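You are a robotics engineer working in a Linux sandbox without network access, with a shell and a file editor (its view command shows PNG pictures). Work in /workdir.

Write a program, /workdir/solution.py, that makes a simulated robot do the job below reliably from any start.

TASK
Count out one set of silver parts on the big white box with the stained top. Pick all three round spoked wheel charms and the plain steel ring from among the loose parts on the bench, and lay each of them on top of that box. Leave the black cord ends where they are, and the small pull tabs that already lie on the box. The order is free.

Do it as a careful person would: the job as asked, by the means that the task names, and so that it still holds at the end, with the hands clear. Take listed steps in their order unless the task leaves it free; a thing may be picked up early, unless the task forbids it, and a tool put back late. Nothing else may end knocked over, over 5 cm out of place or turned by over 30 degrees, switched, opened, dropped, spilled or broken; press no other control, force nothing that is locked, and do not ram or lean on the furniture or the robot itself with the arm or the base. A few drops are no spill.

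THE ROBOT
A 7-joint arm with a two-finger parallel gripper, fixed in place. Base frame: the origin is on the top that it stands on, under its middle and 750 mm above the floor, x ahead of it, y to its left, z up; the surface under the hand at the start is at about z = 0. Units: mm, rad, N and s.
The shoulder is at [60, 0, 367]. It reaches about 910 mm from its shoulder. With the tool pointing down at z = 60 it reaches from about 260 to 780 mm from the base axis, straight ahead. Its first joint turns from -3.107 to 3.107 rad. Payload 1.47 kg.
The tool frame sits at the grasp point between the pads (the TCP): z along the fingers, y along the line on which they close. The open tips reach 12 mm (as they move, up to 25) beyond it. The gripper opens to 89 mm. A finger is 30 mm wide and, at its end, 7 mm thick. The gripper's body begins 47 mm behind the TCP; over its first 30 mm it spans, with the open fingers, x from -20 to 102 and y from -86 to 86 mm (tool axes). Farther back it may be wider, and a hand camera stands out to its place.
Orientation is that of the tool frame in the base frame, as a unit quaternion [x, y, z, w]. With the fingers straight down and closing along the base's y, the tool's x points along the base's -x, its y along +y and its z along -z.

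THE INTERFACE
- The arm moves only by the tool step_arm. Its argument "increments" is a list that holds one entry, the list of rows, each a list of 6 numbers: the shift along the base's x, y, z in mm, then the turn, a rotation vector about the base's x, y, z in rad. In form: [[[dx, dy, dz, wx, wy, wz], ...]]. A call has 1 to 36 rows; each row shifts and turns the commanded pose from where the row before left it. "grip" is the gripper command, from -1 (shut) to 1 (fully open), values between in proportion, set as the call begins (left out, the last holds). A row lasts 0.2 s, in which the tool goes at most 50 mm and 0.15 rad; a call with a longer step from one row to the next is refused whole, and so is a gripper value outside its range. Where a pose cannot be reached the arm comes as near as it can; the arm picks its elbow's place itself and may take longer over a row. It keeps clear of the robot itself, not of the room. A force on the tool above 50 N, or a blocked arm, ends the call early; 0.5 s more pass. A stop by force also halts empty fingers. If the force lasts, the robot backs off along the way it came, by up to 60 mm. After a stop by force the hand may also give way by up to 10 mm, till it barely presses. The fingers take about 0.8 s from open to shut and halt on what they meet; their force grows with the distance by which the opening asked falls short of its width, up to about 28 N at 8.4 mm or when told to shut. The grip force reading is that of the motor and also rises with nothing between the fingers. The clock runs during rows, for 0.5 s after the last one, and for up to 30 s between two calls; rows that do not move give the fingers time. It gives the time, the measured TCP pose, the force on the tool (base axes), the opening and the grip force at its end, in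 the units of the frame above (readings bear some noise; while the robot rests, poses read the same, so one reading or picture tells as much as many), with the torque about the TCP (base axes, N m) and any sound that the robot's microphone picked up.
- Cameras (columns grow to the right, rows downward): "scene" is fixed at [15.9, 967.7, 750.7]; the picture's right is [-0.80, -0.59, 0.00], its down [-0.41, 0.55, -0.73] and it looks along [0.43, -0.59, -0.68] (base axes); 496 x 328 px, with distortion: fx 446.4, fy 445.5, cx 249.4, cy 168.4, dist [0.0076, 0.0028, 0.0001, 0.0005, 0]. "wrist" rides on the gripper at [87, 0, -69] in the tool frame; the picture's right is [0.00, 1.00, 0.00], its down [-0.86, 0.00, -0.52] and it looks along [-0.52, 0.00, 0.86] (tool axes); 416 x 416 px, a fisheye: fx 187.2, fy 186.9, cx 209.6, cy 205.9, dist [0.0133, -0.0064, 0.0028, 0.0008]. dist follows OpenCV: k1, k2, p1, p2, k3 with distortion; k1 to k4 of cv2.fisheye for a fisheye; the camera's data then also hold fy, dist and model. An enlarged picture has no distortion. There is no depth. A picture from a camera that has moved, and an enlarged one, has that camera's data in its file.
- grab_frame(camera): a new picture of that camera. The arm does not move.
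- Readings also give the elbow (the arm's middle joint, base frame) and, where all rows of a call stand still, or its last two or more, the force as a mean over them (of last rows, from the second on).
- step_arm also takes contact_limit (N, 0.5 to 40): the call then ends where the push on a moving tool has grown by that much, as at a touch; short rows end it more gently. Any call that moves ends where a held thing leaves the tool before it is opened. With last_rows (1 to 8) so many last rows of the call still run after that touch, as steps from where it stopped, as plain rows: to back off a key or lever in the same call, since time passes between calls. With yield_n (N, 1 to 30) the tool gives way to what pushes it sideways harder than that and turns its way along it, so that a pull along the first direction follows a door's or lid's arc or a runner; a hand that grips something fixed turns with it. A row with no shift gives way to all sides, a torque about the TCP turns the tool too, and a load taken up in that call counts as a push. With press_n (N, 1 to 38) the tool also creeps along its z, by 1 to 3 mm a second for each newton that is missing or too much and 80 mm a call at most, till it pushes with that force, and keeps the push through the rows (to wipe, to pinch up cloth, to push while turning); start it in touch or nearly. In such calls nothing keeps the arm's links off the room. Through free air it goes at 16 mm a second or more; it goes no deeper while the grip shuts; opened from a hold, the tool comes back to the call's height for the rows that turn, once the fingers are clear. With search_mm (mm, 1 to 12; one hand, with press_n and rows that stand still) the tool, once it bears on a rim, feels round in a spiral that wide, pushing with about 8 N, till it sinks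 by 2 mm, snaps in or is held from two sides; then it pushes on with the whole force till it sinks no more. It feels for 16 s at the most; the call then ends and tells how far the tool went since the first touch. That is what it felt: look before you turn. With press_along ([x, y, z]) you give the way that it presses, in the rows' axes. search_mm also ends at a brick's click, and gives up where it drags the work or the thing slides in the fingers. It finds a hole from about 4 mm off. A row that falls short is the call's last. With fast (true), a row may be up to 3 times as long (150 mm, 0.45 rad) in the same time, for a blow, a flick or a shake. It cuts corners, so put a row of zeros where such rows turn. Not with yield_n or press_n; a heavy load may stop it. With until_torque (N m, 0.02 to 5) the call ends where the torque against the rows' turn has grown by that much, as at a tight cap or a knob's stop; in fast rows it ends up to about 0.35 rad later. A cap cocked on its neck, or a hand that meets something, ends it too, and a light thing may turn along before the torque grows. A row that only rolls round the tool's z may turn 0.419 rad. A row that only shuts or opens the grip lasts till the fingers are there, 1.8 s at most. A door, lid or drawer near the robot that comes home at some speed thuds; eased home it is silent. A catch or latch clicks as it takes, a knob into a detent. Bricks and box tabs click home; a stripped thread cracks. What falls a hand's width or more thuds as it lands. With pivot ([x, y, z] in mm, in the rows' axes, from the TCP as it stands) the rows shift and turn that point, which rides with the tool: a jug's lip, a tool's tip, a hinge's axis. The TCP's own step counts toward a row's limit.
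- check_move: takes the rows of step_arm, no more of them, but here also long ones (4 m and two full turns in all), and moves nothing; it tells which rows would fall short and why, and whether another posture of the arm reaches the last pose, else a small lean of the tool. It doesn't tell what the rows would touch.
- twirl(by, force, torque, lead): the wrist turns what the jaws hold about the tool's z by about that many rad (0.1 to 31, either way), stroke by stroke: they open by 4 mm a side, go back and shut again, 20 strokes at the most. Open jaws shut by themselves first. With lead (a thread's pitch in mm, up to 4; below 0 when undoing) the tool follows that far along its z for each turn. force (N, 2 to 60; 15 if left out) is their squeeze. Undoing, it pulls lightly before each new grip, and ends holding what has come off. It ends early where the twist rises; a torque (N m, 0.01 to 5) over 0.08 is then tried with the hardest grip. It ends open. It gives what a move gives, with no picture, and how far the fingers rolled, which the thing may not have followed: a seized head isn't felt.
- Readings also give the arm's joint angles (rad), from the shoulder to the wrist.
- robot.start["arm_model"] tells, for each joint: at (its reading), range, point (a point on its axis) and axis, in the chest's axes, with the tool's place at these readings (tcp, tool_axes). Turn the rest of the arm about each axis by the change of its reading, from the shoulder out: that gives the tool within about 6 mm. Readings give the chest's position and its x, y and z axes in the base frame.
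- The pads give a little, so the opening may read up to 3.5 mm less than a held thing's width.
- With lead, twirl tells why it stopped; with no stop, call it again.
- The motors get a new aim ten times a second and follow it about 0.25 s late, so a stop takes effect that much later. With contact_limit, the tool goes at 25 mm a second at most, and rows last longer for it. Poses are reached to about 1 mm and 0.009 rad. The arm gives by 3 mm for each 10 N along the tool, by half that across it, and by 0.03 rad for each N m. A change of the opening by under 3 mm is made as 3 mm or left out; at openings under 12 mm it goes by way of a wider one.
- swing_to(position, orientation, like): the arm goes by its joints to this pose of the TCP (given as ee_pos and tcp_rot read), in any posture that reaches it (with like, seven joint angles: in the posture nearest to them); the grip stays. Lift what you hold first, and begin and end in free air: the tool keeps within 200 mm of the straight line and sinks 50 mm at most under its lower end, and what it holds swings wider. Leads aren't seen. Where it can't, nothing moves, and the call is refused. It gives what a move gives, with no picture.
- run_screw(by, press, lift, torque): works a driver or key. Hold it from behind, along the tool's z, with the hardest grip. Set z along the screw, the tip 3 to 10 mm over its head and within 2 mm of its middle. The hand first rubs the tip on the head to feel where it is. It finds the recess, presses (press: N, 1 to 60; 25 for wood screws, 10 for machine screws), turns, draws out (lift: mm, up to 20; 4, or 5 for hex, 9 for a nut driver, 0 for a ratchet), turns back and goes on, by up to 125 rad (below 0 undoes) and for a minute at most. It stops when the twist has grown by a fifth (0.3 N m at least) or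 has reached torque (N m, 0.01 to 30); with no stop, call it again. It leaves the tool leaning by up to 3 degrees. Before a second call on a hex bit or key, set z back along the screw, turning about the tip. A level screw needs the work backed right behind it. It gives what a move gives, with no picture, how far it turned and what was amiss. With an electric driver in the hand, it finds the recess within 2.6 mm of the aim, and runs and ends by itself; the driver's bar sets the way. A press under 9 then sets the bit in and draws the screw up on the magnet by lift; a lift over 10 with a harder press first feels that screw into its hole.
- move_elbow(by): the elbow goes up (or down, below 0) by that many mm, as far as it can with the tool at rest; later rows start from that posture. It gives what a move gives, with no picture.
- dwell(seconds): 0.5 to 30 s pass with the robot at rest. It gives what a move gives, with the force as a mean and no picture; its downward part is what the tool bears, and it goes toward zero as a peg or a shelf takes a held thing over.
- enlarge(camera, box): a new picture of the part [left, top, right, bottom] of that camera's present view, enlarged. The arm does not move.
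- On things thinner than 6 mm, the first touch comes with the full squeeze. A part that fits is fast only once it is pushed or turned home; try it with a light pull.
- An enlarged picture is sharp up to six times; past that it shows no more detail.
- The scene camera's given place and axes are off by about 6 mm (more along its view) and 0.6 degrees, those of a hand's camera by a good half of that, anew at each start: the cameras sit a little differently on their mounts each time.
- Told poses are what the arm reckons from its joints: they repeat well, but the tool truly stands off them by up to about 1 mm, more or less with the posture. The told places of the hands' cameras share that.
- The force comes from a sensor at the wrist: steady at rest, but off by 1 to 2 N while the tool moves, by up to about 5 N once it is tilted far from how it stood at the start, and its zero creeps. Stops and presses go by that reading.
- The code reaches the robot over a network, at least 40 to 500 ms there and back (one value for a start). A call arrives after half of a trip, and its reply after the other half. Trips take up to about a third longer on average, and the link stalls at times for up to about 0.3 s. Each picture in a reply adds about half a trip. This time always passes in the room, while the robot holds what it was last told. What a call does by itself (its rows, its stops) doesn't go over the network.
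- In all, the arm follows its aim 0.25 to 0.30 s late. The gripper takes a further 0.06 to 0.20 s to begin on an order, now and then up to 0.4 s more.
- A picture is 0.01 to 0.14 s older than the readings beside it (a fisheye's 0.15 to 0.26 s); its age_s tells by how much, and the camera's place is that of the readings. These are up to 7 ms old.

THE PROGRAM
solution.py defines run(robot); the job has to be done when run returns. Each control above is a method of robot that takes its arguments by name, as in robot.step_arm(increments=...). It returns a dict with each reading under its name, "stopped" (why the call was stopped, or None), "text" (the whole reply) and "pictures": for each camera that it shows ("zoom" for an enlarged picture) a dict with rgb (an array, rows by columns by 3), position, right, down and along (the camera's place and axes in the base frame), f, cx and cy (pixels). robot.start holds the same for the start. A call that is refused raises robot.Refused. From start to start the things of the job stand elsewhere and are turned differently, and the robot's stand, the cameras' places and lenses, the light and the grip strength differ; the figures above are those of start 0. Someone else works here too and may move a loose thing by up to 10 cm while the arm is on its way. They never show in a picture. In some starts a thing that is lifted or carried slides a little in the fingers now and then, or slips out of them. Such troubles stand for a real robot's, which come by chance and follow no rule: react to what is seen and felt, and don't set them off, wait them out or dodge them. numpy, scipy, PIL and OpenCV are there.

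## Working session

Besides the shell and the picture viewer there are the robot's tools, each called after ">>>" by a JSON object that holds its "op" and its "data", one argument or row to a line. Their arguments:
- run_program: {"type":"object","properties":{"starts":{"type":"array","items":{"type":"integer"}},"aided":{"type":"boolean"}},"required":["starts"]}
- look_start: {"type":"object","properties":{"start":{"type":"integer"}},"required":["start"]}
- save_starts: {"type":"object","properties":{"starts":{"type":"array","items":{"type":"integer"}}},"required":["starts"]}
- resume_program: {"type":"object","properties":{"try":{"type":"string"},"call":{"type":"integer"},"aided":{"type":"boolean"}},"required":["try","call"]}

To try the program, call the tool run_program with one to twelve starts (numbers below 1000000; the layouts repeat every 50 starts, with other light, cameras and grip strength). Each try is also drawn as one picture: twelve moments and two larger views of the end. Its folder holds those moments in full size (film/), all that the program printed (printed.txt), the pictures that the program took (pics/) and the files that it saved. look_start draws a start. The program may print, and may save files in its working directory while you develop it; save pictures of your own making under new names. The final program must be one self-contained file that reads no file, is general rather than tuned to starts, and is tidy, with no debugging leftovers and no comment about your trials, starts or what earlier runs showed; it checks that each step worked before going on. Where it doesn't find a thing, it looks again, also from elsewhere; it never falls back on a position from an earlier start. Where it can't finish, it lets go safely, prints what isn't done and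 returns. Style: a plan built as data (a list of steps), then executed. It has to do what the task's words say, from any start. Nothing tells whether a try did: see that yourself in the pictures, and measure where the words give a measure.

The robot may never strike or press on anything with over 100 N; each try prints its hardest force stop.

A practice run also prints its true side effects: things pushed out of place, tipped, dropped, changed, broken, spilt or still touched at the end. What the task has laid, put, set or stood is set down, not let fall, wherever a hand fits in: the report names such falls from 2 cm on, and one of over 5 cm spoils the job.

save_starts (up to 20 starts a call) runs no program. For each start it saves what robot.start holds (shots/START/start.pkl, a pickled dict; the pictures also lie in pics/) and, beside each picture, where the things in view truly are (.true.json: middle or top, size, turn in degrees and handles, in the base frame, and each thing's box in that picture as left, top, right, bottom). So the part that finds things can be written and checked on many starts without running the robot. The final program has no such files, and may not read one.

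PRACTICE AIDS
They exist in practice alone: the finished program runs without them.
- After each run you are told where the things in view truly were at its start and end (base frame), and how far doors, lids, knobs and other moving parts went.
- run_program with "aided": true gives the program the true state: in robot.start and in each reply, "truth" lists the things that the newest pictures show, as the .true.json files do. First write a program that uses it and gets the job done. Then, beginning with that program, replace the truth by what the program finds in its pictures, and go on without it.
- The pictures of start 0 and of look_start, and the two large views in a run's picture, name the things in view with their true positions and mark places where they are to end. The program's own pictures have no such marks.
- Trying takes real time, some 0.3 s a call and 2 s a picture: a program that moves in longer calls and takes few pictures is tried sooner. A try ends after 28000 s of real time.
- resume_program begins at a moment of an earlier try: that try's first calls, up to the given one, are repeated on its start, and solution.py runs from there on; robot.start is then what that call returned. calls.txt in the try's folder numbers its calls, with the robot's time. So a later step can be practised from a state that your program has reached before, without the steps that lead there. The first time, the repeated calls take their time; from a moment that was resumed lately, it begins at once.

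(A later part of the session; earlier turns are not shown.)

>>> {"op": "run_program", "data": {
  "starts": [40,41,42,43,44,45,46,47,48,49],
  "aided": false
}}

```text
start 40: the program ran to its end; ended at 762 s after 398 calls; force stops 0; side effects: wheel charm was dropped, not set down; picture: runs/037_start40/film.png
truly, at the start (base frame, mm): wheel charm middle [373.0, 313.0, 2.0], turned -76.0 degrees; white counting box top top [723.0, 340.0, 90.0], turned -138.0 degrees; wheel charm middle [469.0, 487.0, 2.0], turned 152.0 degrees; wheel charm middle [289.0, 407.0, 2.0], turned -138.0 degrees; steel ring middle [283.0, 342.0, 2.0], turned -68.0 degrees; zip pull tab middle [617.0, 276.0, 91.0], turned -65.0 degrees; open parts carton middle [526.0, 135.0, 72.0], turned -135.0 degrees; zip pull tab middle [488.0, 222.0, 16.0], turned 125.0 degrees; long zip puller middle [461.0, 173.0, 18.0], turned -20.0 degrees; teardrop zip puller middle [490.0, 216.0, 14.0], turned 151.0 degrees; teardrop zip puller middle [467.0, 174.0, 16.0], turned 31.0 degrees; zip pull tab middle [452.0, 206.0, 16.0], turned -70.0 degrees; zip pull tab middle [499.0, 182.0, 14.0], turned -93.0 degrees; teardrop zip puller middle [463.0, 207.0, 14.0], turned 167.0 degrees; long zip puller middle [474.0, 180.0, 14.0], turned -107.0 degrees; zip pull tab middle [519.0, 190.0, 13.0], turned 129.0 degrees
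truly, at the end (base frame, mm): wheel charm middle [701.0, 517.0, 16.0], turned 42.0 degrees; white counting box top top [723.0, 340.0, 90.0], turned -138.0 degrees; wheel charm middle [611.0, 346.0, 92.0], turned 151.0 degrees; wheel charm middle [640.0, 374.0, 92.0], turned -86.0 degrees; steel ring middle [581.0, 326.0, 92.0], turned -82.0 degrees; cord end middle [262.0, 446.0, 5.0], turned -95.0 degrees; cord end middle [431.0, 460.0, 5.0], turned -135.0 degrees
lay wheel charm 2 of 3 on the box: stopped in row 13: the held thing left the tool; the commanded pose is now the measured one
lay wheel charm 2 of 3 on the box: stopped in row 11: the held thing left the tool; the commanded pose is now the measured one
lay wheel charm 2 of 3 on the box: the hand cannot get at what may be a part on its edge
lay wheel charm 3 of 3 on the box: the hand cannot get at what may be a part on its edge
Not done: lay wheel charm 3 of 3 on the box
Not done: count 3 wheel charm on the box
steel ring: 1 of 1 on the box
wheel charm: 2 of 3 on the box - the job is not done

start 41: the program ran to its end; ended at 306 s after 164 calls; force stops 0; side effects: none; picture: runs/037_start41/film.png
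truly, at the start (base frame, mm): wheel charm middle [288.0, 315.0, 2.0], turned 117.0 degrees; white counting box top top [723.0, 340.0, 90.0], turned -138.0 degrees; wheel charm middle [492.0, 422.0, 2.0], turned -115.0 degrees; wheel charm middle [365.0, 510.0, 2.0], turned 58.0 degrees; steel ring middle [546.0, 551.0, 2.0], turned 99.0 degrees; cord end middle [262.0, 446.0, 5.0], turned -95.0 degrees; cord end middle [384.0, 179.0, 9.0], turned -16.0 degrees; cord end middle [397.0, 186.0, 9.0], turned -34.0 degrees; cord end middle [431.0, 460.0, 5.0], turned -135.0 degrees; cord end middle [434.0, 221.0, 9.0], turned 27.0 degrees; cord end middle [385.0, 166.0, 9.0], turned 7.0 degrees; long zip puller middle [425.0, 199.0, 17.0], turned -43.0 degrees; zip pull tab middle [451.0, 230.0, 11.0], turned 153.0 degrees; cord end middle [393.0, 154.0, 9.0], turned -9.0 degrees; zip pull tab middle [452.0, 206.0, 16.0], turned -70.0 degrees; zip pull tab middle [423.0, 166.0, 15.0], turned 178.0 degrees
truly, at the end (base frame, mm): wheel charm middle [695.0, 322.0, 92.0], turned 118.0 degrees; white counting box top top [723.0, 340.0, 90.0], turned -138.0 degrees; wheel charm middle [587.0, 327.0, 92.0], turned -130.0 degrees; wheel charm middle [644.0, 376.0, 92.0], turned 59.0 degrees; steel ring middle [614.0, 355.0, 92.0], turned 101.0 degrees; open parts carton middle [526.0, 135.0, 72.0], turned -135.0 degrees; zip pull tab middle [414.0, 118.0, 16.0], turned -160.0 degrees; zip pull tab middle [423.0, 166.0, 15.0], turned 178.0 degrees; zip pull tab middle [441.0, 168.0, 16.0], turned -35.0 degrees; zip pull tab middle [426.0, 118.0, 15.0], turned 119.0 degrees; zip pull tab middle [389.0, 128.0, 14.0], turned -36.0 degrees; long zip puller middle [425.0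, 199.0, 17.0], turned -43.0 degrees; long zip puller middle [461.0, 173.0, 18.0], turned -20.0 degrees; zip pull tab middle [441.0, 155.0, 13.0], turned -17.0 degrees; teardrop zip puller middle [442.0, 144.0, 12.0], turned 35.0 degrees; zip pull tab middle [414.0, 199.0, 14.0], turned 19.0 degrees
steel ring: 1 of 1 on the box
wheel charm: 3 of 3 on the box

start 42: the program ran to its end; ended at 335 s after 176 calls; force stops 0; side effects: none; picture: runs/037_start42/film.png
truly, at the start (base frame, mm): wheel charm middle [300.0, 351.0, 2.0], turned -69.0 degrees; white counting box top top [688.0, 305.0, 90.0], turned -138.0 degrees; wheel charm middle [360.0, 467.0, 2.0], turned -135.0 degrees; wheel charm middle [290.0, 218.0, 2.0], turned -171.0 degrees; steel ring middle [419.0, 383.0, 2.0], turned -87.0 degrees; cord end middle [226.0, 410.0, 5.0], turned -95.0 degrees; cord end middle [396.0, 424.0, 5.0], turned -135.0 degrees; cord end middle [348.0, 144.0, 9.0], turned -16.0 degrees
truly, at the end (base frame, mm): wheel charm middle [613.0, 344.0, 92.0], turned -70.0 degrees; white counting box top top [688.0, 305.0, 90.0], turned -138.0 degrees; wheel charm middle [580.0, 314.0, 92.0], turned -135.0 degrees; wheel charm middle [661.0, 308.0, 92.0], turned 114.0 degrees; steel ring middle [547.0, 294.0, 92.0], turned -86.0 degrees; open parts carton middle [491.0, 99.0, 72.0], turned -135.0 degrees; long zip puller middle [426.0, 137.0, 18.0], turned -20.0 degrees; zip pull tab middle [406.0, 133.0, 16.0], turned -35.0 degrees; long zip puller middle [390.0, 164.0, 17.0], turned -43.0 degrees; zip pull tab middle [416.0, 171.0, 16.0], turned -70.0 degrees; zip pull tab middle [388.0, 131.0, 15.0], turned 178.0 degrees; zip pull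 tab middle [433.0, 110.0, 15.0], turned -78.0 degrees; long zip puller middle [439.0, 145.0, 14.0], turned -107.0 degrees; zip pull tab middle [406.0, 120.0, 13.0], turned -17.0 degrees; teardrop zip puller middle [428.0, 172.0, 14.0], turned 167.0 degrees; zip pull tab middle [453.0, 112.0, 16.0], turned -13.0 degrees
steel ring: 1 of 1 on the box
wheel charm: 3 of 3 on the box

start 43: the program ran to its end; ended at 339 s after 176 calls; force stops 0; side effects: none; picture: runs/037_start43/film.png
truly, at the start (base frame, mm): wheel charm middle [453.0, 245.0, 2.0], turned -180.0 degrees; white counting box top top [671.0, 652.0, 90.0], turned -93.0 degrees; wheel charm middle [413.0, 402.0, 2.0], turned -6.0 degrees; wheel charm middle [301.0, 284.0, 2.0], turned -114.0 degrees; steel ring middle [319.0, 531.0, 2.0], turned 6.0 degrees; small glue bottle middle [590.0, 113.0, 9.0], turned -109.0 degrees; blue tissue pack middle [714.0, 120.0, 23.0]; cord end middle [614.0, 255.0, 9.0], turned 20.0 degrees; cord end middle [636.0, 261.0, 9.0], turned -66.0 degrees; zip pull tab middle [609.0, 276.0, 16.0], turned -115.0 degrees; cord end middle [654.0, 258.0, 9.0], turned -44.0 degrees; cord end middle [599.0, 281.0, 9.0], turned -35.0 degrees; cord end middle [671.0, 256.0, 9.0], turned 73.0 degrees; zip pull tab middle [618.0, 285.0, 15.0], turned 164.0 degrees; zip pull tab middle [643.0, 283.0, 15.0], turned 39.0 degrees; cord end middle [603.0, 291.0, 9.0], turned -37.0 degrees
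truly, at the end (base frame, mm): wheel charm middle [622.0, 567.0, 92.0], turned 165.0 degrees; white counting box top top [671.0, 652.0, 90.0], turned -93.0 degrees; wheel charm middle [649.0, 599.0, 92.0], turned -24.0 degrees; wheel charm middle [590.0, 627.0, 92.0], turned -110.0 degrees; steel ring middle [583.0, 581.0, 92.0], turned 8.0 degrees; cord end middle [270.0, 400.0, 5.0], turned -50.0 degrees; long zip puller middle [560.0, 342.0, 17.0], turned 2.0 degrees; cord end middle [569.0, 287.0, 9.0], turned 36.0 degrees; cord end middle [575.0, 261.0, 9.0], turned -50.0 degrees; cord end middle [570.0, 317.0, 9.0], turned -89.0 degrees; cord end middle [574.0, 303.0, 9.0], turned 24.0 degrees; zip pull tab middle [585.0, 266.0, 14.0], turned 9.0 degrees; cord end middle [579.0, 280.0, 9.0], turned 44.0 degrees; zip pull tab middle [582.0, 317.0, 15.0], turned -137.0 degrees; zip pull tab middle [556.0, 382.0, 11.0], turned -162.0 degrees; cord end middle [566.0, 354.0, 9.0], turned -4.0 degrees
steel ring: 1 of 1 on the box
wheel charm: 3 of 3 on the box

start 44: the program ran to its end; ended at 359 s after 193 calls; force stops 0; side effects: none; picture: runs/037_start44/film.png
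truly, at the start (base frame, mm): wheel charm middle [312.0, 327.0, 2.0], turned -1.0 degrees; white counting box top top [671.0, 651.0, 90.0], turned -93.0 degrees; wheel charm middle [390.0, 307.0, 2.0], turned 111.0 degrees; wheel charm middle [316.0, 502.0, 2.0], turned -22.0 degrees; steel ring middle [364.0, 388.0, 2.0], turned 65.0 degrees; small glue bottle middle [590.0, 113.0, 9.0], turned -109.0 degrees; zip pull tab middle [585.0, 266.0, 14.0], turned 9.0 degrees; cord end middle [549.0, 312.0, 9.0], turned 11.0 degrees; zip pull tab middle [609.0, 276.0, 16.0], turned -115.0 degrees; long zip puller middle [560.0, 341.0, 17.0], turned 2.0 degrees; zip pull tab middle [618.0, 285.0, 15.0], turned 164.0 degrees; zip pull tab middle [593.0, 331.0, 16.0], turned 10.0 degrees; teardrop zip puller middle [611.0, 314.0, 12.0], turned 80.0 degrees; zip pull tab middle [643.0, 283.0, 15.0], turned 39.0 degrees; zip pull tab middle [574.0, 365.0, 16.0], turned -25.0 degrees; zip pull tab middle [630.0, 312.0, 10.0], turned -1.0 degrees
truly, at the end (base frame, mm): wheel charm middle [585.0, 600.0, 92.0], turned 13.0 degrees; white counting box top top [671.0, 651.0, 90.0], turned -93.0 degrees; wheel charm middle [644.0, 599.0, 92.0], turned 117.0 degrees; wheel charm middle [626.0, 562.0, 92.0], turned -24.0 degrees; steel ring middle [581.0, 566.0, 92.0], turned 34.0 degrees; cord end middle [270.0, 400.0, 5.0], turned -50.0 degrees; cord end middle [549.0, 312.0, 9.0], turned 11.0 degrees; long zip puller middle [560.0, 341.0, 17.0], turned 2.0 degrees; cord end middle [569.0, 287.0, 9.0], turned 36.0 degrees; cord end middle [570.0, 317.0, 9.0], turned -89.0 degrees; zip pull tab middle [556.0, 382.0, 11.0], turned -162.0 degrees; cord end middle [574.0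, 303.0, 9.0], turned 24.0 degrees; cord end middle [566.0, 354.0, 9.0], turned -4.0 degrees; zip pull tab middle [582.0, 317.0, 15.0], turned -137.0 degrees; cord end middle [579.0, 279.0, 9.0], turned 44.0 degrees; zip pull tab middle [585.0, 266.0, 14.0], turned 9.0 degrees
lay steel ring 1 of 1 on the box: stopped in row 9: the held thing left the tool; the commanded pose is now the measured one
steel ring: 1 of 1 on the box
wheel charm: 3 of 3 on the box

start 45: the program ran to its end; ended at 276 s after 164 calls; force stops 0; side effects: none; picture: runs/037_start45/film.png
truly, at the start (base frame, mm): wheel charm middle [306.0, 329.0, 2.0], turned 76.0 degrees; white counting box top top [671.0, 651.0, 90.0], turned -93.0 degrees; wheel charm middle [373.0, 308.0, 2.0], turned -91.0 degrees; wheel charm middle [332.0, 248.0, 2.0], turned 68.0 degrees; steel ring middle [344.0, 477.0, 2.0], turned 130.0 degrees
truly, at the end (base frame, mm): wheel charm middle [592.0, 635.0, 92.0], turned 79.0 degrees; white counting box top top [671.0, 651.0, 90.0], turned -93.0 degrees; wheel charm middle [589.0, 592.0, 92.0], turned -96.0 degrees; wheel charm middle [633.0, 563.0, 92.0], turned 74.0 degrees; steel ring middle [583.0, 555.0, 92.0], turned 129.0 degrees; cord end middle [270.0, 400.0, 5.0], turned -50.0 degrees; cord end middle [549.0, 312.0, 9.0], turned 11.0 degrees; long zip puller middle [560.0, 341.0, 17.0], turned 2.0 degrees; cord end middle [569.0, 287.0, 9.0], turned 36.0 degrees; cord end middle [575.0, 261.0, 9.0], turned -50.0 degrees; cord end middle [570.0, 317.0, 9.0], turned -89.0 degrees; cord end middle [574.0, 303.0, 9.0], turned 24.0 degrees; zip pull tab middle [585.0, 266.0, 14.0], turned 9.0 degrees; cord end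 middle [579.0, 279.0, 9.0], turned 44.0 degrees; zip pull tab middle [582.0, 317.0, 15.0], turned -137.0 degrees; cord end middle [545.0, 393.0, 9.0], turned 77.0 degrees
steel ring: 1 of 1 on the box
wheel charm: 3 of 3 on the box

start 46: the program ran to its end; ended at 353 s after 166 calls; force stops 0; side effects: none; picture: runs/037_start46/film.png
truly, at the start (base frame, mm): wheel charm middle [442.0, -25.0, 2.0], turned -26.0 degrees; white counting box top top [935.0, -14.0, 90.0], turned -138.0 degrees; wheel charm middle [436.0, -114.0, 2.0], turned 25.0 degrees; wheel charm middle [693.0, 118.0, 2.0], turned -132.0 degrees; steel ring middle [783.0, 171.0, 2.0], turned -90.0 degrees; small glue bottle middle [497.0, -338.0, 9.0], turned -154.0 degrees; zip pull tab middle [602.0, -226.0, 14.0], turned -36.0 degrees; zip pull tab middle [626.0, -235.0, 16.0], turned -160.0 degrees; long zip puller middle [638.0, -155.0, 17.0], turned -43.0 degrees; blue tissue pack middle [590.0, -420.0, 23.0]; zip pull tab middle [654.0, -185.0, 16.0], turned -35.0 degrees; teardrop zip puller middle [654.0, -210.0, 12.0], turned 35.0 degrees; zip pull tab middle [666.0, -225.0, 10.0], turned -46.0 degrees; zip pull tab middle [664.0, -147.0, 16.0], turned -70.0 degrees; long zip puller middle [674.0, -181.0, 18.0], turned -20.0 degrees; zip pull tab middle [680.0, -208.0, 15.0], turned -78.0 degrees
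truly, at the end (base frame, mm): wheel charm middle [849.0, -43.0, 92.0], turned -25.0 degrees; white counting box top top [935.0, -14.0, 90.0], turned -138.0 degrees; wheel charm middle [885.0, -26.0, 92.0], turned 28.0 degrees; wheel charm middle [855.0, 22.0, 92.0], turned -134.0 degrees; steel ring middle [801.0, -21.0, 92.0], turned -83.0 degrees; cord end middle [474.0, 92.0, 5.0], turned -95.0 degrees; long zip puller middle [638.0, -155.0, 17.0], turned -43.0 degrees; cord end middle [606.0, -199.0, 9.0], turned -9.0 degrees; zip pull tab middle [663.0, -123.0, 11.0], turned 153.0 degrees; cord end middle [627.0, -179.0, 9.0], turned -134.0 degrees; cord end middle [620.0, -192.0, 9.0], turned -21.0 degrees; cord end middle [651.0, -150.0, 9.0], turned -49.0 degrees; cord end middle [591.0, -222.0, 9.0], turned -95.0 degrees; zip pull tab middle [636.0, -187.0, 15.0], turned 178.0 degrees; teardrop zip puller middle [644.0, -166.0, 10.0], turned 4.0 degrees; zip pull tab middle [664.0, -147.0, 16.0], turned -70.0 degrees
steel ring: 1 of 1 on the box
wheel charm: 3 of 3 on the box

start 47: the program ran to its end; ended at 303 s after 152 calls; force stops 0; side effects: none; picture: runs/037_start47/film.png
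truly, at the start (base frame, mm): wheel charm middle [406.0, 376.0, 2.0], turned 114.0 degrees; white counting box top top [671.0, 651.0, 90.0], turned -93.0 degrees; wheel charm middle [413.0, 306.0, 2.0], turned 120.0 degrees; wheel charm middle [444.0, 476.0, 2.0], turned -62.0 degrees; cord end middle [270.0, 400.0, 5.0], turned -50.0 degrees; cord end middle [380.0, 530.0, 5.0], turned -90.0 degrees; cord end middle [538.0, 371.0, 9.0], turned 84.0 degrees; cord end middle [545.0, 393.0, 9.0], turned 77.0 degrees; zip pull tab middle [556.0, 382.0, 11.0], turned -162.0 degrees; long zip puller middle [560.0, 341.0, 17.0], turned 2.0 degrees; cord end middle [545.0, 298.0, 9.0], turned 29.0 degrees; zip pull tab middle [574.0, 365.0, 16.0], turned -25.0 degrees; teardrop zip puller middle [581.0, 374.0, 14.0], turned -148.0 degrees; zip pull tab middle [588.0, 401.0, 16.0], turned 170.0 degrees; cord end middle [555.0, 289.0, 9.0], turned 52.0 degrees
truly, at the end (base frame, mm): wheel charm middle [654.0, 603.0, 92.0], turned 117.0 degrees; white counting box top top [671.0, 651.0, 90.0], turned -93.0 degrees; wheel charm middle [628.0, 571.0, 92.0], turned 147.0 degrees; wheel charm middle [590.0, 592.0, 92.0], turned -152.0 degrees; steel ring middle [584.0, 555.0, 92.0], turned -82.0 degrees; cord end middle [270.0, 400.0, 5.0], turned -50.0 degrees; cord end middle [545.0, 298.0, 9.0], turned 29.0 degrees; cord end middle [555.0, 289.0, 9.0], turned 52.0 degrees; cord end middle [538.0, 371.0, 9.0], turned 84.0 degrees; long zip puller middle [560.0, 341.0, 17.0], turned 2.0 degrees; cord end middle [569.0, 287.0, 9.0], turned 36.0 degrees; cord end middle [575.0, 261.0, 9.0], turned -50.0 degrees; cord end middle [570.0, 317.0, 9.0], turned -89.0 degrees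; cord end middle [574.0, 303.0, 9.0], turned 24.0 degrees; zip pull tab middle [585.0, 266.0, 14.0], turned 9.0 degrees; cord end middle [579.0, 279.0, 9.0], turned 44.0 degrees
steel ring: 1 of 1 on the box
wheel charm: 3 of 3 on the box

start 48: the program ran to its end; ended at 333 s after 160 calls; force stops 0; side effects: none; picture: runs/037_start48/film.png
truly, at the start (base frame, mm): wheel charm middle [353.0, 406.0, 2.0], turned -171.0 degrees; white counting box top top [671.0, 651.0, 90.0], turned -93.0 degrees; wheel charm middle [318.0, 520.0, 2.0], turned -67.0 degrees; wheel charm middle [440.0, 540.0, 2.0], turned 40.0 degrees; steel ring middle [361.0, 245.0, 2.0], turned 93.0 degrees; small glue bottle middle [590.0, 113.0, 9.0], turned -109.0 degrees; cord end middle [614.0, 255.0, 9.0], turned 20.0 degrees; zip pull tab middle [609.0, 276.0, 16.0], turned -115.0 degrees; cord end middle [599.0, 281.0, 9.0], turned -36.0 degrees; zip pull tab middle [618.0, 285.0, 15.0], turned 164.0 degrees; blue tissue pack middle [714.0, 120.0, 23.0]; cord end middle [637.0, 261.0, 9.0], turned -66.0 degrees; zip pull tab middle [643.0, 283.0, 15.0], turned 39.0 degrees; zip pull tab middle [593.0, 331.0, 16.0], turned 10.0 degrees; teardrop zip puller middle [611.0, 314.0, 12.0], turned 80.0 degrees; cord end middle [671.0, 256.0, 9.0], turned 73.0 degrees
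truly, at the end (base frame, mm): wheel charm middle [649.0, 603.0, 92.0], turned -170.0 degrees; white counting box top top [671.0, 651.0, 90.0], turned -93.0 degrees; wheel charm middle [587.0, 595.0, 92.0], turned -64.0 degrees; wheel charm middle [629.0, 568.0, 92.0], turned 6.0 degrees; steel ring middle [586.0, 556.0, 92.0], turned 93.0 degrees; cord end middle [270.0, 400.0, 5.0], turned -50.0 degrees; long zip puller middle [560.0, 341.0, 17.0], turned 2.0 degrees; cord end middle [569.0, 287.0, 9.0], turned 36.0 degrees; cord end middle [575.0, 261.0, 9.0], turned -50.0 degrees; cord end middle [570.0, 317.0, 9.0], turned -89.0 degrees; cord end middle [574.0, 303.0, 9.0], turned 24.0 degrees; zip pull tab middle [585.0, 266.0, 14.0], turned 9.0 degrees; cord end middle [579.0, 279.0, 9.0], turned 44.0 degrees; zip pull tab middle [582.0, 317.0, 15.0], turned -137.0 degrees; zip pull tab middle [556.0, 382.0, 11.0], turned -162.0 degrees; cord end middle [566.0, 354.0, 9.0], turned -4.0 degrees
steel ring: 1 of 1 on the box
wheel charm: 3 of 3 on the box

start 49: the program ran to its end; ended at 300 s after 164 calls; force stops 0; side effects: none; picture: runs/037_start49/film.png
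truly, at the start (base frame, mm): wheel charm middle [309.0, 391.0, 2.0], turned -165.0 degrees; white counting box top top [723.0, 340.0, 90.0], turned -138.0 degrees; wheel charm middle [549.0, 488.0, 2.0], turned -160.0 degrees; wheel charm middle [404.0, 537.0, 2.0], turned -1.0 degrees; steel ring middle [501.0, 573.0, 2.0], turned 78.0 degrees; cord end middle [431.0, 460.0, 5.0], turned -135.0 degrees
truly, at the end (base frame, mm): wheel charm middle [693.0, 316.0, 92.0], turned -147.0 degrees; white counting box top top [723.0, 340.0, 90.0], turned -138.0 degrees; wheel charm middle [647.0, 380.0, 92.0], turned -159.0 degrees; wheel charm middle [592.0, 322.0, 92.0], turned -3.0 degrees; steel ring middle [610.0, 353.0, 92.0], turned 79.0 degrees; open parts carton middle [526.0, 134.0, 72.0], turned -135.0 degrees; zip pull tab middle [414.0, 118.0, 16.0], turned -160.0 degrees; zip pull tab middle [423.0, 166.0, 15.0], turned 178.0 degrees; zip pull tab middle [441.0, 168.0, 16.0], turned -35.0 degrees; zip pull tab middle [426.0, 118.0, 15.0], turned 119.0 degrees; zip pull tab middle [389.0, 128.0, 14.0], turned -36.0 degrees; long zip puller middle [425.0, 199.0, 17.0], turned -43.0 degrees; long zip puller middle [461.0, 173.0, 18.0], turned -20.0 degrees; zip pull tab middle [442.0, 155.0, 13.0], turned -17.0 degrees; teardrop zip puller middle [442.0, 144.0, 12.0], turned 35.0 degrees; zip pull tab middle [414.0, 199.0, 14.0], turned 19.0 degrees
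steel ring: 1 of 1 on the box
wheel charm: 3 of 3 on the box
```

View /workdir/runs/037_start40/film.png

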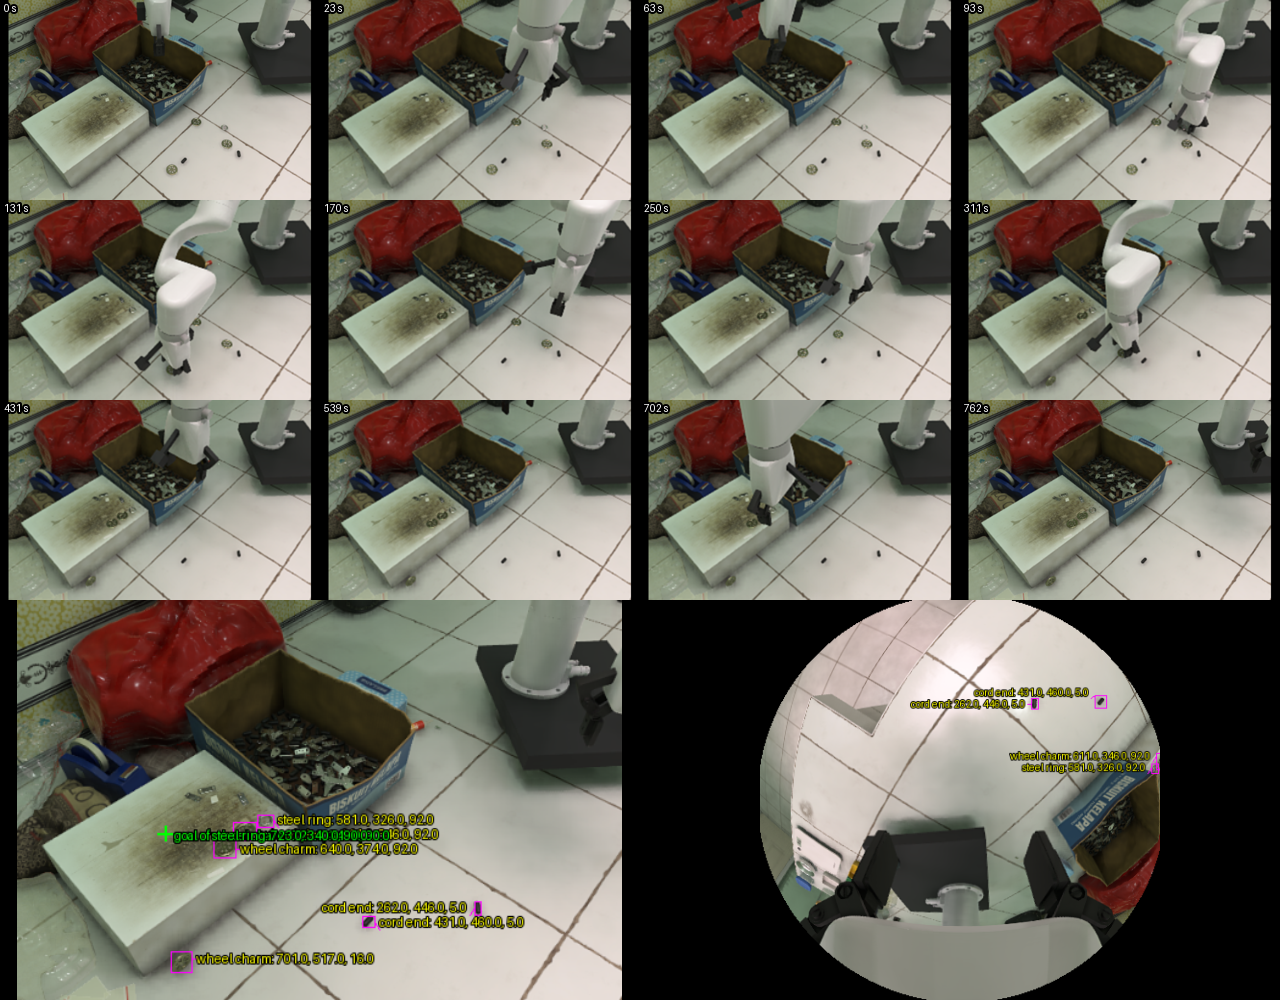

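```bash
cd /workdir && sed -n 420,800p solution.py
```

```text
    return error, np.abs(scatter(error)).max()


# ---------------------------------------------------------------- what is known, and the moves it allows

class World:
    def __init__(self):
        self.grid = Grid(SHOULDER[:2], 1000, 4.0)
        self.mount_error = None
        self.box = None
        self.bench_pictures = []
        self.bare = np.zeros(self.grid.xy.shape[:2], bool)
        self.layers = np.zeros(self.bare.shape + (3,))
        self.searched = np.zeros_like(self.bare)
        self.things = []
        self.tabs = np.empty((0, 2))
        self.presses = []

    def hand_view(self, picture, mask_hand=True):
        return View(picture, np.zeros(6) if self.mount_error is None else self.mount_error, mask_hand)

    def map_bench(self, picture):
        """Redraw the bare bench and the clutter from the latest wide pictures; what a camera saw through is free."""
        grid = self.grid
        self.bench_pictures = [*self.bench_pictures, picture][-12:]
        views = [self.hand_view(each) for each in self.bench_pictures]
        masks = [find_bare_bench(view, grid, self.box) for view in views]
        self.bare = np.any(masks, 0)
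        from_box = outside_box(self.box, grid.xy)
        layers = [grid.distance(grid.morph(~self.bare & (from_box > 16), cv2.MORPH_OPEN, 8))]
        for z in (LAYER_STEP, 2 * LAYER_STEP):
            clutter = (layers[0] < CLUTTER_OVERHANG * z) & (from_box > 3)
            doubtful = clutter & (layers[0] > 0)
            clutter[doubtful] = ~np.any([grid.read(mask * 1.0, view.moved_along_rays(grid.xy[doubtful], z, BENCH)) > 0.7
                                         for view, mask in zip(views, masks)], 0)
            layers.append(grid.distance(clutter))
        self.layers = np.dstack(layers)

    def room(self, xy, z=CLUTTER_HEIGHT):
        """The level distance from the clutter at that height."""
        cells = np.moveaxis((xy - self.grid.corner) / self.grid.pitch, -1, 0)
        at = np.reshape(np.broadcast_arrays(*cells, z / LAYER_STEP), (3, -1))
        return ndimage.map_coordinates(self.layers, at, order=1, mode="nearest").reshape(cells.shape[1:])

    def note_bench(self, view, centre, radius):
        """Replace what was known of this patch of bench by what the view shows."""
        found = distinct(find_parts(view, centre, radius, BENCH) + find_cord_ends(view, centre, radius))
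        found = [thing for thing in found if self.room(thing.xy, BENCH) > 0 and outside_box(self.box, thing.xy) > 0]

        def covered(xy):
            return (length(xy - centre) < radius - 10) & view.shows(at_height(xy, BENCH))

        self.things = found + [old for old in self.things if old.level != BENCH or not (
            covered(old.xy) or any(length(old.xy - new.xy) < 20 for new in found))]
        self.searched |= covered(self.grid.xy)
        for part in found:  # a part that seems to reach into the box shows where its wall really is
            overlap = min(RADIUS[part.kind] - outside_box(self.box, part.xy), 5)
            if part.kind in WANTED and overlap > 0:
                ways = around(72)
                self.box[:2] += overlap * ways[outside_box(self.box, part.xy + ways).argmin()]

    def note_box_top(self, views):
        """Replace what was known of the box's top by what these (view, centre, radius) show."""
        self.things = [thing for thing in self.things if thing.level == BENCH]
        parts = [part for view, centre, radius in views for part in find_parts(view, centre, radius, BOX_TOP)]
        self.things += [part for part in distinct(parts) if outside_box(self.box, part.xy) < 0]
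        self.tabs = np.vstack([find_tabs(view, self.box, centre, radius) for view, centre, radius in views])
        for thing in self.things:
            self.tabs = self.tabs[length(self.tabs - thing.xy) > RADIUS[thing.kind] + 6]

    def forget(self, thing):
        self.things = [other for other in self.things if other is not thing]

    def is_laid(self, part):
        return part.level == BOX_TOP and outside_box(self.box, part.xy) <= -RADIUS[part.kind] - BOX_BORDER

    def count_on_box(self):
        return sum(thing.level == BOX_TOP for thing in self.things)

    def has_found_all(self):
        return all(sum(thing.kind == kind for thing in self.things) >= count for kind, count in WANTED.items())

    def has_laid(self, kind, count):
        return sum(thing.kind == kind and self.is_laid(thing) for thing in self.things) >= count

    def next_patch(self, focus):
        """The middle of the patch of unsearched bench that is most worth a look, or None."""
        grid, from_box = self.grid, outside_box(self.box, self.grid.xy)
        near_box = ndimage.binary_dilation(from_box < 100, np.ones((3, 3)), int((SEARCH_RANGE - 100) / grid.pitch),
                                           mask=self.bare)
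        near_box &= self.bare & (from_box < SEARCH_RANGE) & (stretch(grid.xy) < 850) & (length(grid.xy) > 250)
        left = grid.morph(near_box & ~self.searched, cv2.MORPH_OPEN, 8)
        worth = ndimage.uniform_filter(left * np.exp(-length(grid.xy - focus) / 250), int(200 / grid.pitch))
        worth *= near_box & (self.room(grid.xy, BENCH) > 80) & (from_box > 50) & (grid.distance(left) < 100)
        return grid.xy[np.unravel_index(worth.argmax(), worth.shape)] if left.any() and worth.max() > 1e-5 else None

    def viewing_twist(self, xy, liked):
        """The twist of the hand, near the liked one, at which its camera does not look at xy across a wall."""
        twists = np.linspace(-2.6, 2.6, 15)
        cameras = xy + CAMERA_OFFSET * heading(azimuth(xy) + twists)
        room = np.minimum(self.room(cameras), outside_box(self.box, cameras))
        return twists[(np.minimum(room, 40) - 8 * np.abs(twists - liked)).argmax()]

    def from_others(self, xy, level, part):
        """How far these points are from all small things on that level but the part."""
        discs = [(*thing.xy, RADIUS[thing.kind]) for thing in self.things if thing.level == level and thing is not part]
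        discs = np.array(discs + [(*tab, 2) for tab in self.tabs[::3] if level == BOX_TOP]).reshape(-1, 3)
        return (length(xy[..., None, :] - discs[:, :2]) - discs[:, 2]).min(-1, initial=999)

    def free_bench(self, xy):
        """How far this point of the bench is from everything known to stand or lie on it."""
        return min(self.room(xy, BENCH), outside_box(self.box, xy), self.from_others(xy, BENCH, None))

    def clearance(self, poses, part, gap, load=0.0, care=WARY):
        """The room to spare around the hand in each pose; negative where it is too near something or out of reach."""
        skin = hand_skin(gap, load)
        points = poses[..., None, :3] + skin @ np.swapaxes(tool_axes(poses), -1, -2)
        xy, z = points[..., :2], points[..., 2]
        lowest = z + 1 - np.minimum(-0.3 * skin[:, 2], WARY.margin)  # only the fingertips may touch down
        spare = np.maximum(self.room(xy, z * care.overhang), z - CLUTTER_HEIGHT)
        spare = np.where(lowest < BOX_TOP, np.minimum(spare, outside_box(self.box, xy)), spare) - care.margin
        for level, height in ((BENCH, care.headroom), (BOX_TOP, PART_HEIGHT + 2)):
            low = (z > level - 2) & (z < level + height)
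            spare[low] = np.minimum(spare[low], self.from_others(xy[low], level, part) - 2)
        wrist = wrist_place(poses)
        wrist_is_free = np.maximum(self.room(wrist[..., :2]), wrist[..., 2] - CLUTTER_HEIGHT) > WRIST_RADIUS
        return np.where(in_reach(poses) & wrist_is_free & (lowest.min(-1) > BENCH), spare.min(-1), -99)

    def way_down_clearance(self, poses, level, part, gap, care=WARY):
        """The least clearance on the way down along the fingers to each pose."""
        spare = np.full(len(poses), np.inf)
        for height in (0, 15, 35, 60, 90, 120, TRAVEL_HEIGHT):
            clear = spare > 0
            stage = backed(poses[clear], min(level + height, TRAVEL_HEIGHT))
            spare[clear] = np.minimum(spare[clear], self.clearance(stage, part, gap, care=care))
        return spare

    def plan_grasp(self, part, liked_yaw):
        """An upright pose in which the open fingers stand on the bench on both sides of the part, or None."""
        yaws = liked_yaw + np.radians(np.arange(-225, 226, 15))
        poses = np.array([resting(part.xy, BENCH, yaw) for yaw in yaws])
        spare = self.way_down_clearance(poses, BENCH, part, 2 * RADIUS[part.kind] + GRASP_PLAY)
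        merit = np.where(spare > 0, np.minimum(spare, 8) - 2.5 * np.abs(yaws - liked_yaw), -np.inf)
        return poses[merit.argmax()] if spare.max() > 0 else None

    def is_free_spot(self, xy, part):
        """Whether the part would lie on the box at these points well inside the border and apart from all else."""
        inside = -outside_box(self.box, xy) - BOX_BORDER
        return (inside >= RADIUS[part.kind] + 6) & (self.from_others(xy, BOX_TOP, part) > RADIUS[part.kind] + 7)

    def plan_lay(self, part):
        """The pose in which to let go of the part on the box, leaning no more than the reach asks, or None."""
        spots = box_points(self.box, Grid((0, 0), 160, 5.0).xy / (BOX_SIZE / 2))
        stances = list(product(np.radians([-30, -15, 0, 15, 30]), np.radians(np.arange(0, 40, 3))))
        poses = np.reshape([resting(xy, BOX_TOP, azimuth(xy) + twist, lean)
                            for xy in spots[self.is_free_spot(spots, part)] for twist, lean in stances], (-1, 5))
        poses = poses[in_reach(poses)]
        cost = 400 * poses[:, 4] + 20 * np.abs(poses[:, 3] - azimuth(poses)) + 0.5 * length(poses[:, :2] - part.xy)
        poses, gap = poses[cost.argsort()], 2 * RADIUS[part.kind] + RELEASE_PLAY
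        for batch in np.array_split(poses, len(poses) // 200 + 1):
            batch = batch[self.way_down_clearance(batch, BOX_TOP, part, gap) > 1]
            if len(batch):
                return batch[0]
        return None

    def fall_risk(self, xy, part):
        """How readily a part that fell here would roll out of reach, up to the clutter or against another thing."""
        runs = np.arange(10.0, 201, 10)
        rays = xy + runs[:, None, None] * around(36)
        harm = (stretch(rays) > 830) + 0.5 * (self.room(rays, BENCH) < 20) + (self.from_others(rays, BENCH, part) < 12)
        harm *= np.cumprod(outside_box(self.box, rays) > 0, axis=0)
        return np.average(harm.mean(1), weights=np.exp(-runs / 80))

    def climbs(self, part, end):
        """Each way up from just over the bench to the end pose, with the harm that a slip on it could do."""
        reaches = np.arange(0.0, 260, 4)
        for way, stand_off in product(around(36), (24, 50, 80)):
            from_box = outside_box(self.box, end[:2] + reaches[:, None] * way)
            first = (from_box > RADIUS[part.kind] + stand_off).argmax()
            xy, high_way = end[:2] + reaches[first] * way, reaches[first] - reaches[(from_box > 0).argmax()]
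            if first and self.room(xy) > 40:
                risk = 0.1 + self.fall_risk(xy, part)
                for run_up, lean in product((0, 20, 40, 60), np.linspace(end[4], max(end[4], 0.5), 3)):
                    crest = shifted(resting(xy, BOX_TOP, end[3], lean), up=LIFT)
                    foot = shifted(crest, run_up * way, up=BENCH - BOX_TOP)
                    yield risk * (60 + high_way + 0.5 * run_up + 60 * (lean - end[4])), [foot, crest, end]

    def plan_carry(self, part, grasp, lay):
        """Waypoints that keep the part low over the bench, climb close by the box, and end just over its top."""
        start, end = shifted(grasp, up=LIFT), shifted(lay, up=LIFT)
        radius = RADIUS[part.kind]

        def is_clear(route, care=WARY):
            return self.clearance(sampled(route, 12, 0.12), part, 2 * radius, radius, care).min() > 0

        places = (start[:2] + end[:2]) / 2 + Grid((0, 0), 300, 50.0).xy.reshape(-1, 2)
        detours = [[], *([np.array([*xy, *start[2:]])] for xy in places[self.room(places) > 40])]
        ranked = sorted(self.climbs(part, end), key=lambda climb: climb[0])
        for care in (WARY, OVER_THINGS):
            climbs = list(islice(((risk, climb) for risk, climb in ranked if is_clear(climb, care)), 8))
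            routes = [(risk, [start, *detour, *climb]) for risk, climb in climbs for detour in detours]
            for _, route in sorted(routes, key=lambda route: route[0] + 0.5 * len(sampled(route[1], STRIDE, TURN))):
                if is_clear(route[:-2], care):
                    return route
        return [start, backed(start, TRAVEL_HEIGHT), backed(end, TRAVEL_HEIGHT), end]

    def plan_topple(self, xy, facing):
        """The two poses between which the shut fingers tip a standing part towards free bench, or None."""
        stances = list(product((0.0, 0.3, -0.3, 0.55, -0.55), azimuth(xy) + np.radians(np.arange(-150, 151, 15))))
        poses = np.array([resting(xy, BENCH + BRUSH_HEIGHT, yaw, lean) for lean, yaw in stances])
        for way in sorted((facing, -facing), key=lambda way: -self.free_bench(xy + 25 * way)):
            starts, ends = shifted(poses, -30 * way), shifted(poses, 2 * way)
            spare = np.minimum(*(self.way_down_clearance(each, BENCH, None, 0.0) for each in (starts, ends)))
            if spare.max() > 0:
                return starts[(spare > 0).argmax()], ends[(spare > 0).argmax()]
        return None

    def pressing_poses(self, part):
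        """Poses in which the low edge of the leaning fingertips bears on the part, and how awkward each is."""
        outward = azimuth(part.xy)
        square_to_box = (self.box[2] - outward + np.arange(4) * np.pi / 2 + np.pi) % (2 * np.pi) - np.pi
        yaws = outward + np.r_[square_to_box, np.radians(np.arange(-156, 157, 12))]
        leans = np.radians([15, 20, 25, 30, 36, 44, 52, 60])
        off_middles = np.linspace(0, RADIUS[part.kind] - 7, 4)
        poses, awkward = [], []
        for yaw, lean, side, off_middle, aside in product(yaws, leans, (1, -1), off_middles, PRESS_ASIDE[part.kind]):
            xy = part.xy + turned(yaw) @ [side * (HALF_FINGER * np.cos(lean) - off_middle), aside]
            pose = resting(xy, part.level + PART_HEIGHT, yaw, side * lean)
            failed = sum(length((pose - press) * [1, 1, 0, 30, 60]) < 6 for press in self.presses)
            poses.append(pose)
            awkward.append(12 * lean + 0.5 * off_middle + 4 * failed)
        return np.array(poses), np.array(awkward)

    def slide_shifts(self, part):
        """Straight shifts that take the part past all else to a better place, the best first."""
        shifts = (np.arange(20, 161, 20)[:, None, None] * around(24)).reshape(-1, 2)
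        goals = part.xy + shifts
        tracks = np.linspace(part.xy, goals, 12)
        room = np.minimum(self.from_others(tracks, part.level, part), np.abs(outside_box(self.box, tracks)))
        fits = room[2:].min(0) >= np.minimum(room[0], RADIUS[part.kind] + 3)
        cost = 0.2 * length(shifts)
        if part.level == BOX_TOP:
            fits &= self.is_free_spot(goals, part)
        else:
            cost += np.maximum([stretch(goals) - 670, 320 - stretch(goals), 95 - self.room(goals),
                                85 - outside_box(self.box, goals), 45 - self.from_others(goals, BENCH, part)], 0).sum(0)
        return shifts[fits][cost[fits].argsort()][:40]

    def plan_slide(self, part):
        """Where to press on the part with the fingertips and the shift that brings it to a better place, or None."""
        gap, (poses, awkward) = PRESS_GAP[part.kind], self.pressing_poses(part)
        awkward -= np.minimum(self.clearance(poses, part, gap, care=TIGHT), 12)
        pointing = np.sign(poses[:, 4:]) * heading(poses[:, 3])
        for care in (TIGHT, BY_FEEL):
            usable = self.way_down_clearance(poses, part.level, part, gap, care) > 0
            for shift in self.slide_shifts(part):
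                cost = awkward + 4 * pointing @ shift / length(shift)  # fingertips pull better than they push
                best = poses[usable][cost[usable].argsort()[:150]]
                clear = self.way_down_clearance(shifted(best, shift), part.level, part, gap, care) > 0
                for share in np.linspace(0, 1, int(length(shift) / 12) + 2)[1:-1]:
                    clear[clear] = self.clearance(shifted(best[clear], share * shift), part, gap, care=care) > 0
                if clear.any():
                    return best[clear][0], shift
        return None


# ---------------------------------------------------------------- the arm

class Arm:
    def __init__(self, robot):
        self.robot, self.reading = robot, robot.start

    @property
    def rotation(self):
        return Rotation.from_quat(self.reading["tcp_rot"])

    @property
    def pose(self):
        axes = self.rotation.as_matrix()
        tips = self.reading["ee_pos"] + TIP * axes[:, 2]
        yaw = np.arctan2(axes[0, 1], -axes[1, 1])
        full_turns = round((azimuth(tips) - self.reading["joint angles"][6] - yaw) / (2 * np.pi))
        return np.array([*tips, yaw + 2 * np.pi * full_turns, np.arcsin(axes[2, 0])])

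    def send(self, rows, **options):
        """Run the rows; returns why they were cut short, or None."""
        for first in range(0, len(rows), 36):
            self.reading = self.robot.step_arm(increments=[rows[first:first + 36].tolist()], **options)
            if self.reading["stopped"]:
                return self.reading["stopped"]
        return None

    def rows(self, poses, step):
        path = sampled([self.pose, *poses], step, TURN)
        axes = tool_axes(path)
        axes[0] = self.rotation.as_matrix()
        turns = Rotation.from_matrix(axes[1:] @ axes[:-1].transpose(0, 2, 1)).as_rotvec()
        return np.hstack([np.diff(path[:, :3] - TIP * axes[..., 2], axis=0), turns])

    def go(self, *poses, step=STRIDE, **options):
        for waypoints in (poses, poses[-1:]):
            stopped = self.send(self.rows(waypoints, step), **options)
            off = length((self.pose - poses[-1])[:3])
            if stopped or off > 15:
                break
            if off < 5:
                return
        raise Setback(stopped or "the hand did not get there")

    def creep(self, pose):
        """Go slowly, and stop at any touch."""
        self.go(pose, step=5, contact_limit=4)

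    def rise(self):
        if self.pose[2] < TRAVEL_HEIGHT - 5:
            self.go(backed(self.pose, TRAVEL_HEIGHT))

    def travel(self, pose):
        """Go up, round the base, and down along the fingers to the pose."""
        self.rise()
        start, above = self.pose, backed(pose, TRAVEL_HEIGHT)
        arc = np.linspace(start, above, 5)
        arc[:, :2] = SHOULDER[:2] + (np.linspace(stretch(start), stretch(above), 5)[:, None]
                                     * heading(np.linspace(azimuth(start), azimuth(above), 5)))
        self.go(*map(drawn_in, arc[1:-1]), above)
        if pose[2] < above[2]:
            self.creep(pose)

    def is_square(self):
        """Whether the elbow stands above the line to the hand, clear of the room and of the joints' ends."""
        return abs(self.reading["joint angles"][2]) < 0.7

    def square_up(self):
        self.go(backed(self.pose, BOX_VIEW_HEIGHT))
        pose = viewpoint(self.pose[:2], BOX_VIEW_HEIGHT)
        axes = tool_axes(pose)
        self.reading = self.robot.swing_to(position=(pose[:3] - TIP * axes[:, 2]).tolist(),
                                           orientation=Rotation.from_matrix(axes).as_quat().tolist(),
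                                           like=[float(azimuth(pose)), 0.0, 0.0, 2.0, 0.0, 1.0, 0.0])

    def touch(self, pose, early=5.0):
        """Come down gently on what should be felt at the pose's height, or at most that much above it."""
        way = (pose - self.pose)[:3]
        stopped = self.send(self.rows([shifted(pose, -7 * way[:2] / way[2], up=-7)], 3), contact_limit=3)
        if not stopped or "as was asked" not in stopped or not -6 < self.pose[2] - pose[2] < early:
            raise Setback("the fingers did not touch down at the expected height")

    def open(self, gap):
        self.send(np.zeros((1, 6)), grip=2 * gap / FULL_GAP - 1)

    def pinch(self):
        """Shut the fingers while they bear lightly on the bench, so that the pads get under a thin part's equator."""
        self.send(np.zeros((3, 6)), press_n=4)
        self.send(np.zeros((5, 6)), press_n=4, grip=-1)

    def drag(self, shift):
        count = int(length(shift) / 5) + 1
        rows = np.vstack([np.zeros((2, 6)), np.tile([*shift / count, 0, 0, 0, 0], (count, 1))])
        self.send(rows, press_n=3, press_along=[0, 0, -1])

    def holds_by_rim(self, kind):
        return abs(self.reading["finger_gap"] - 2 * RADIUS[kind]) < 4

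    def is_empty(self):
        return self.reading["finger_gap"] < 0.3

    def settle(self):
        self.reading = self.robot.dwell(seconds=0.5)

    def picture(self, camera):
        return self.robot.grab_frame(camera=camera)["pictures"][camera]

    def close_up(self, xy, level):
        """An enlarged picture from the hand's camera that takes in these points."""
        start = self.robot.start
        back = Rotation.from_quat(start["tcp_rot"]) * self.rotation.inv()
        camera = View(start["pictures"]["wrist"])
        local = camera.local(back.apply(at_height(xy, level) - self.reading["ee_pos"]) + start["ee_pos"])
        flat = local[:, :2] / np.maximum(local[:, 2:], 1)
        low, high = flat.min(0).clip(-1.6, 1.2), flat.max(0).clip(-1.2, 1.6)
        window = at_height(np.array(list(product(*zip(low, high)))), 1.0)
```

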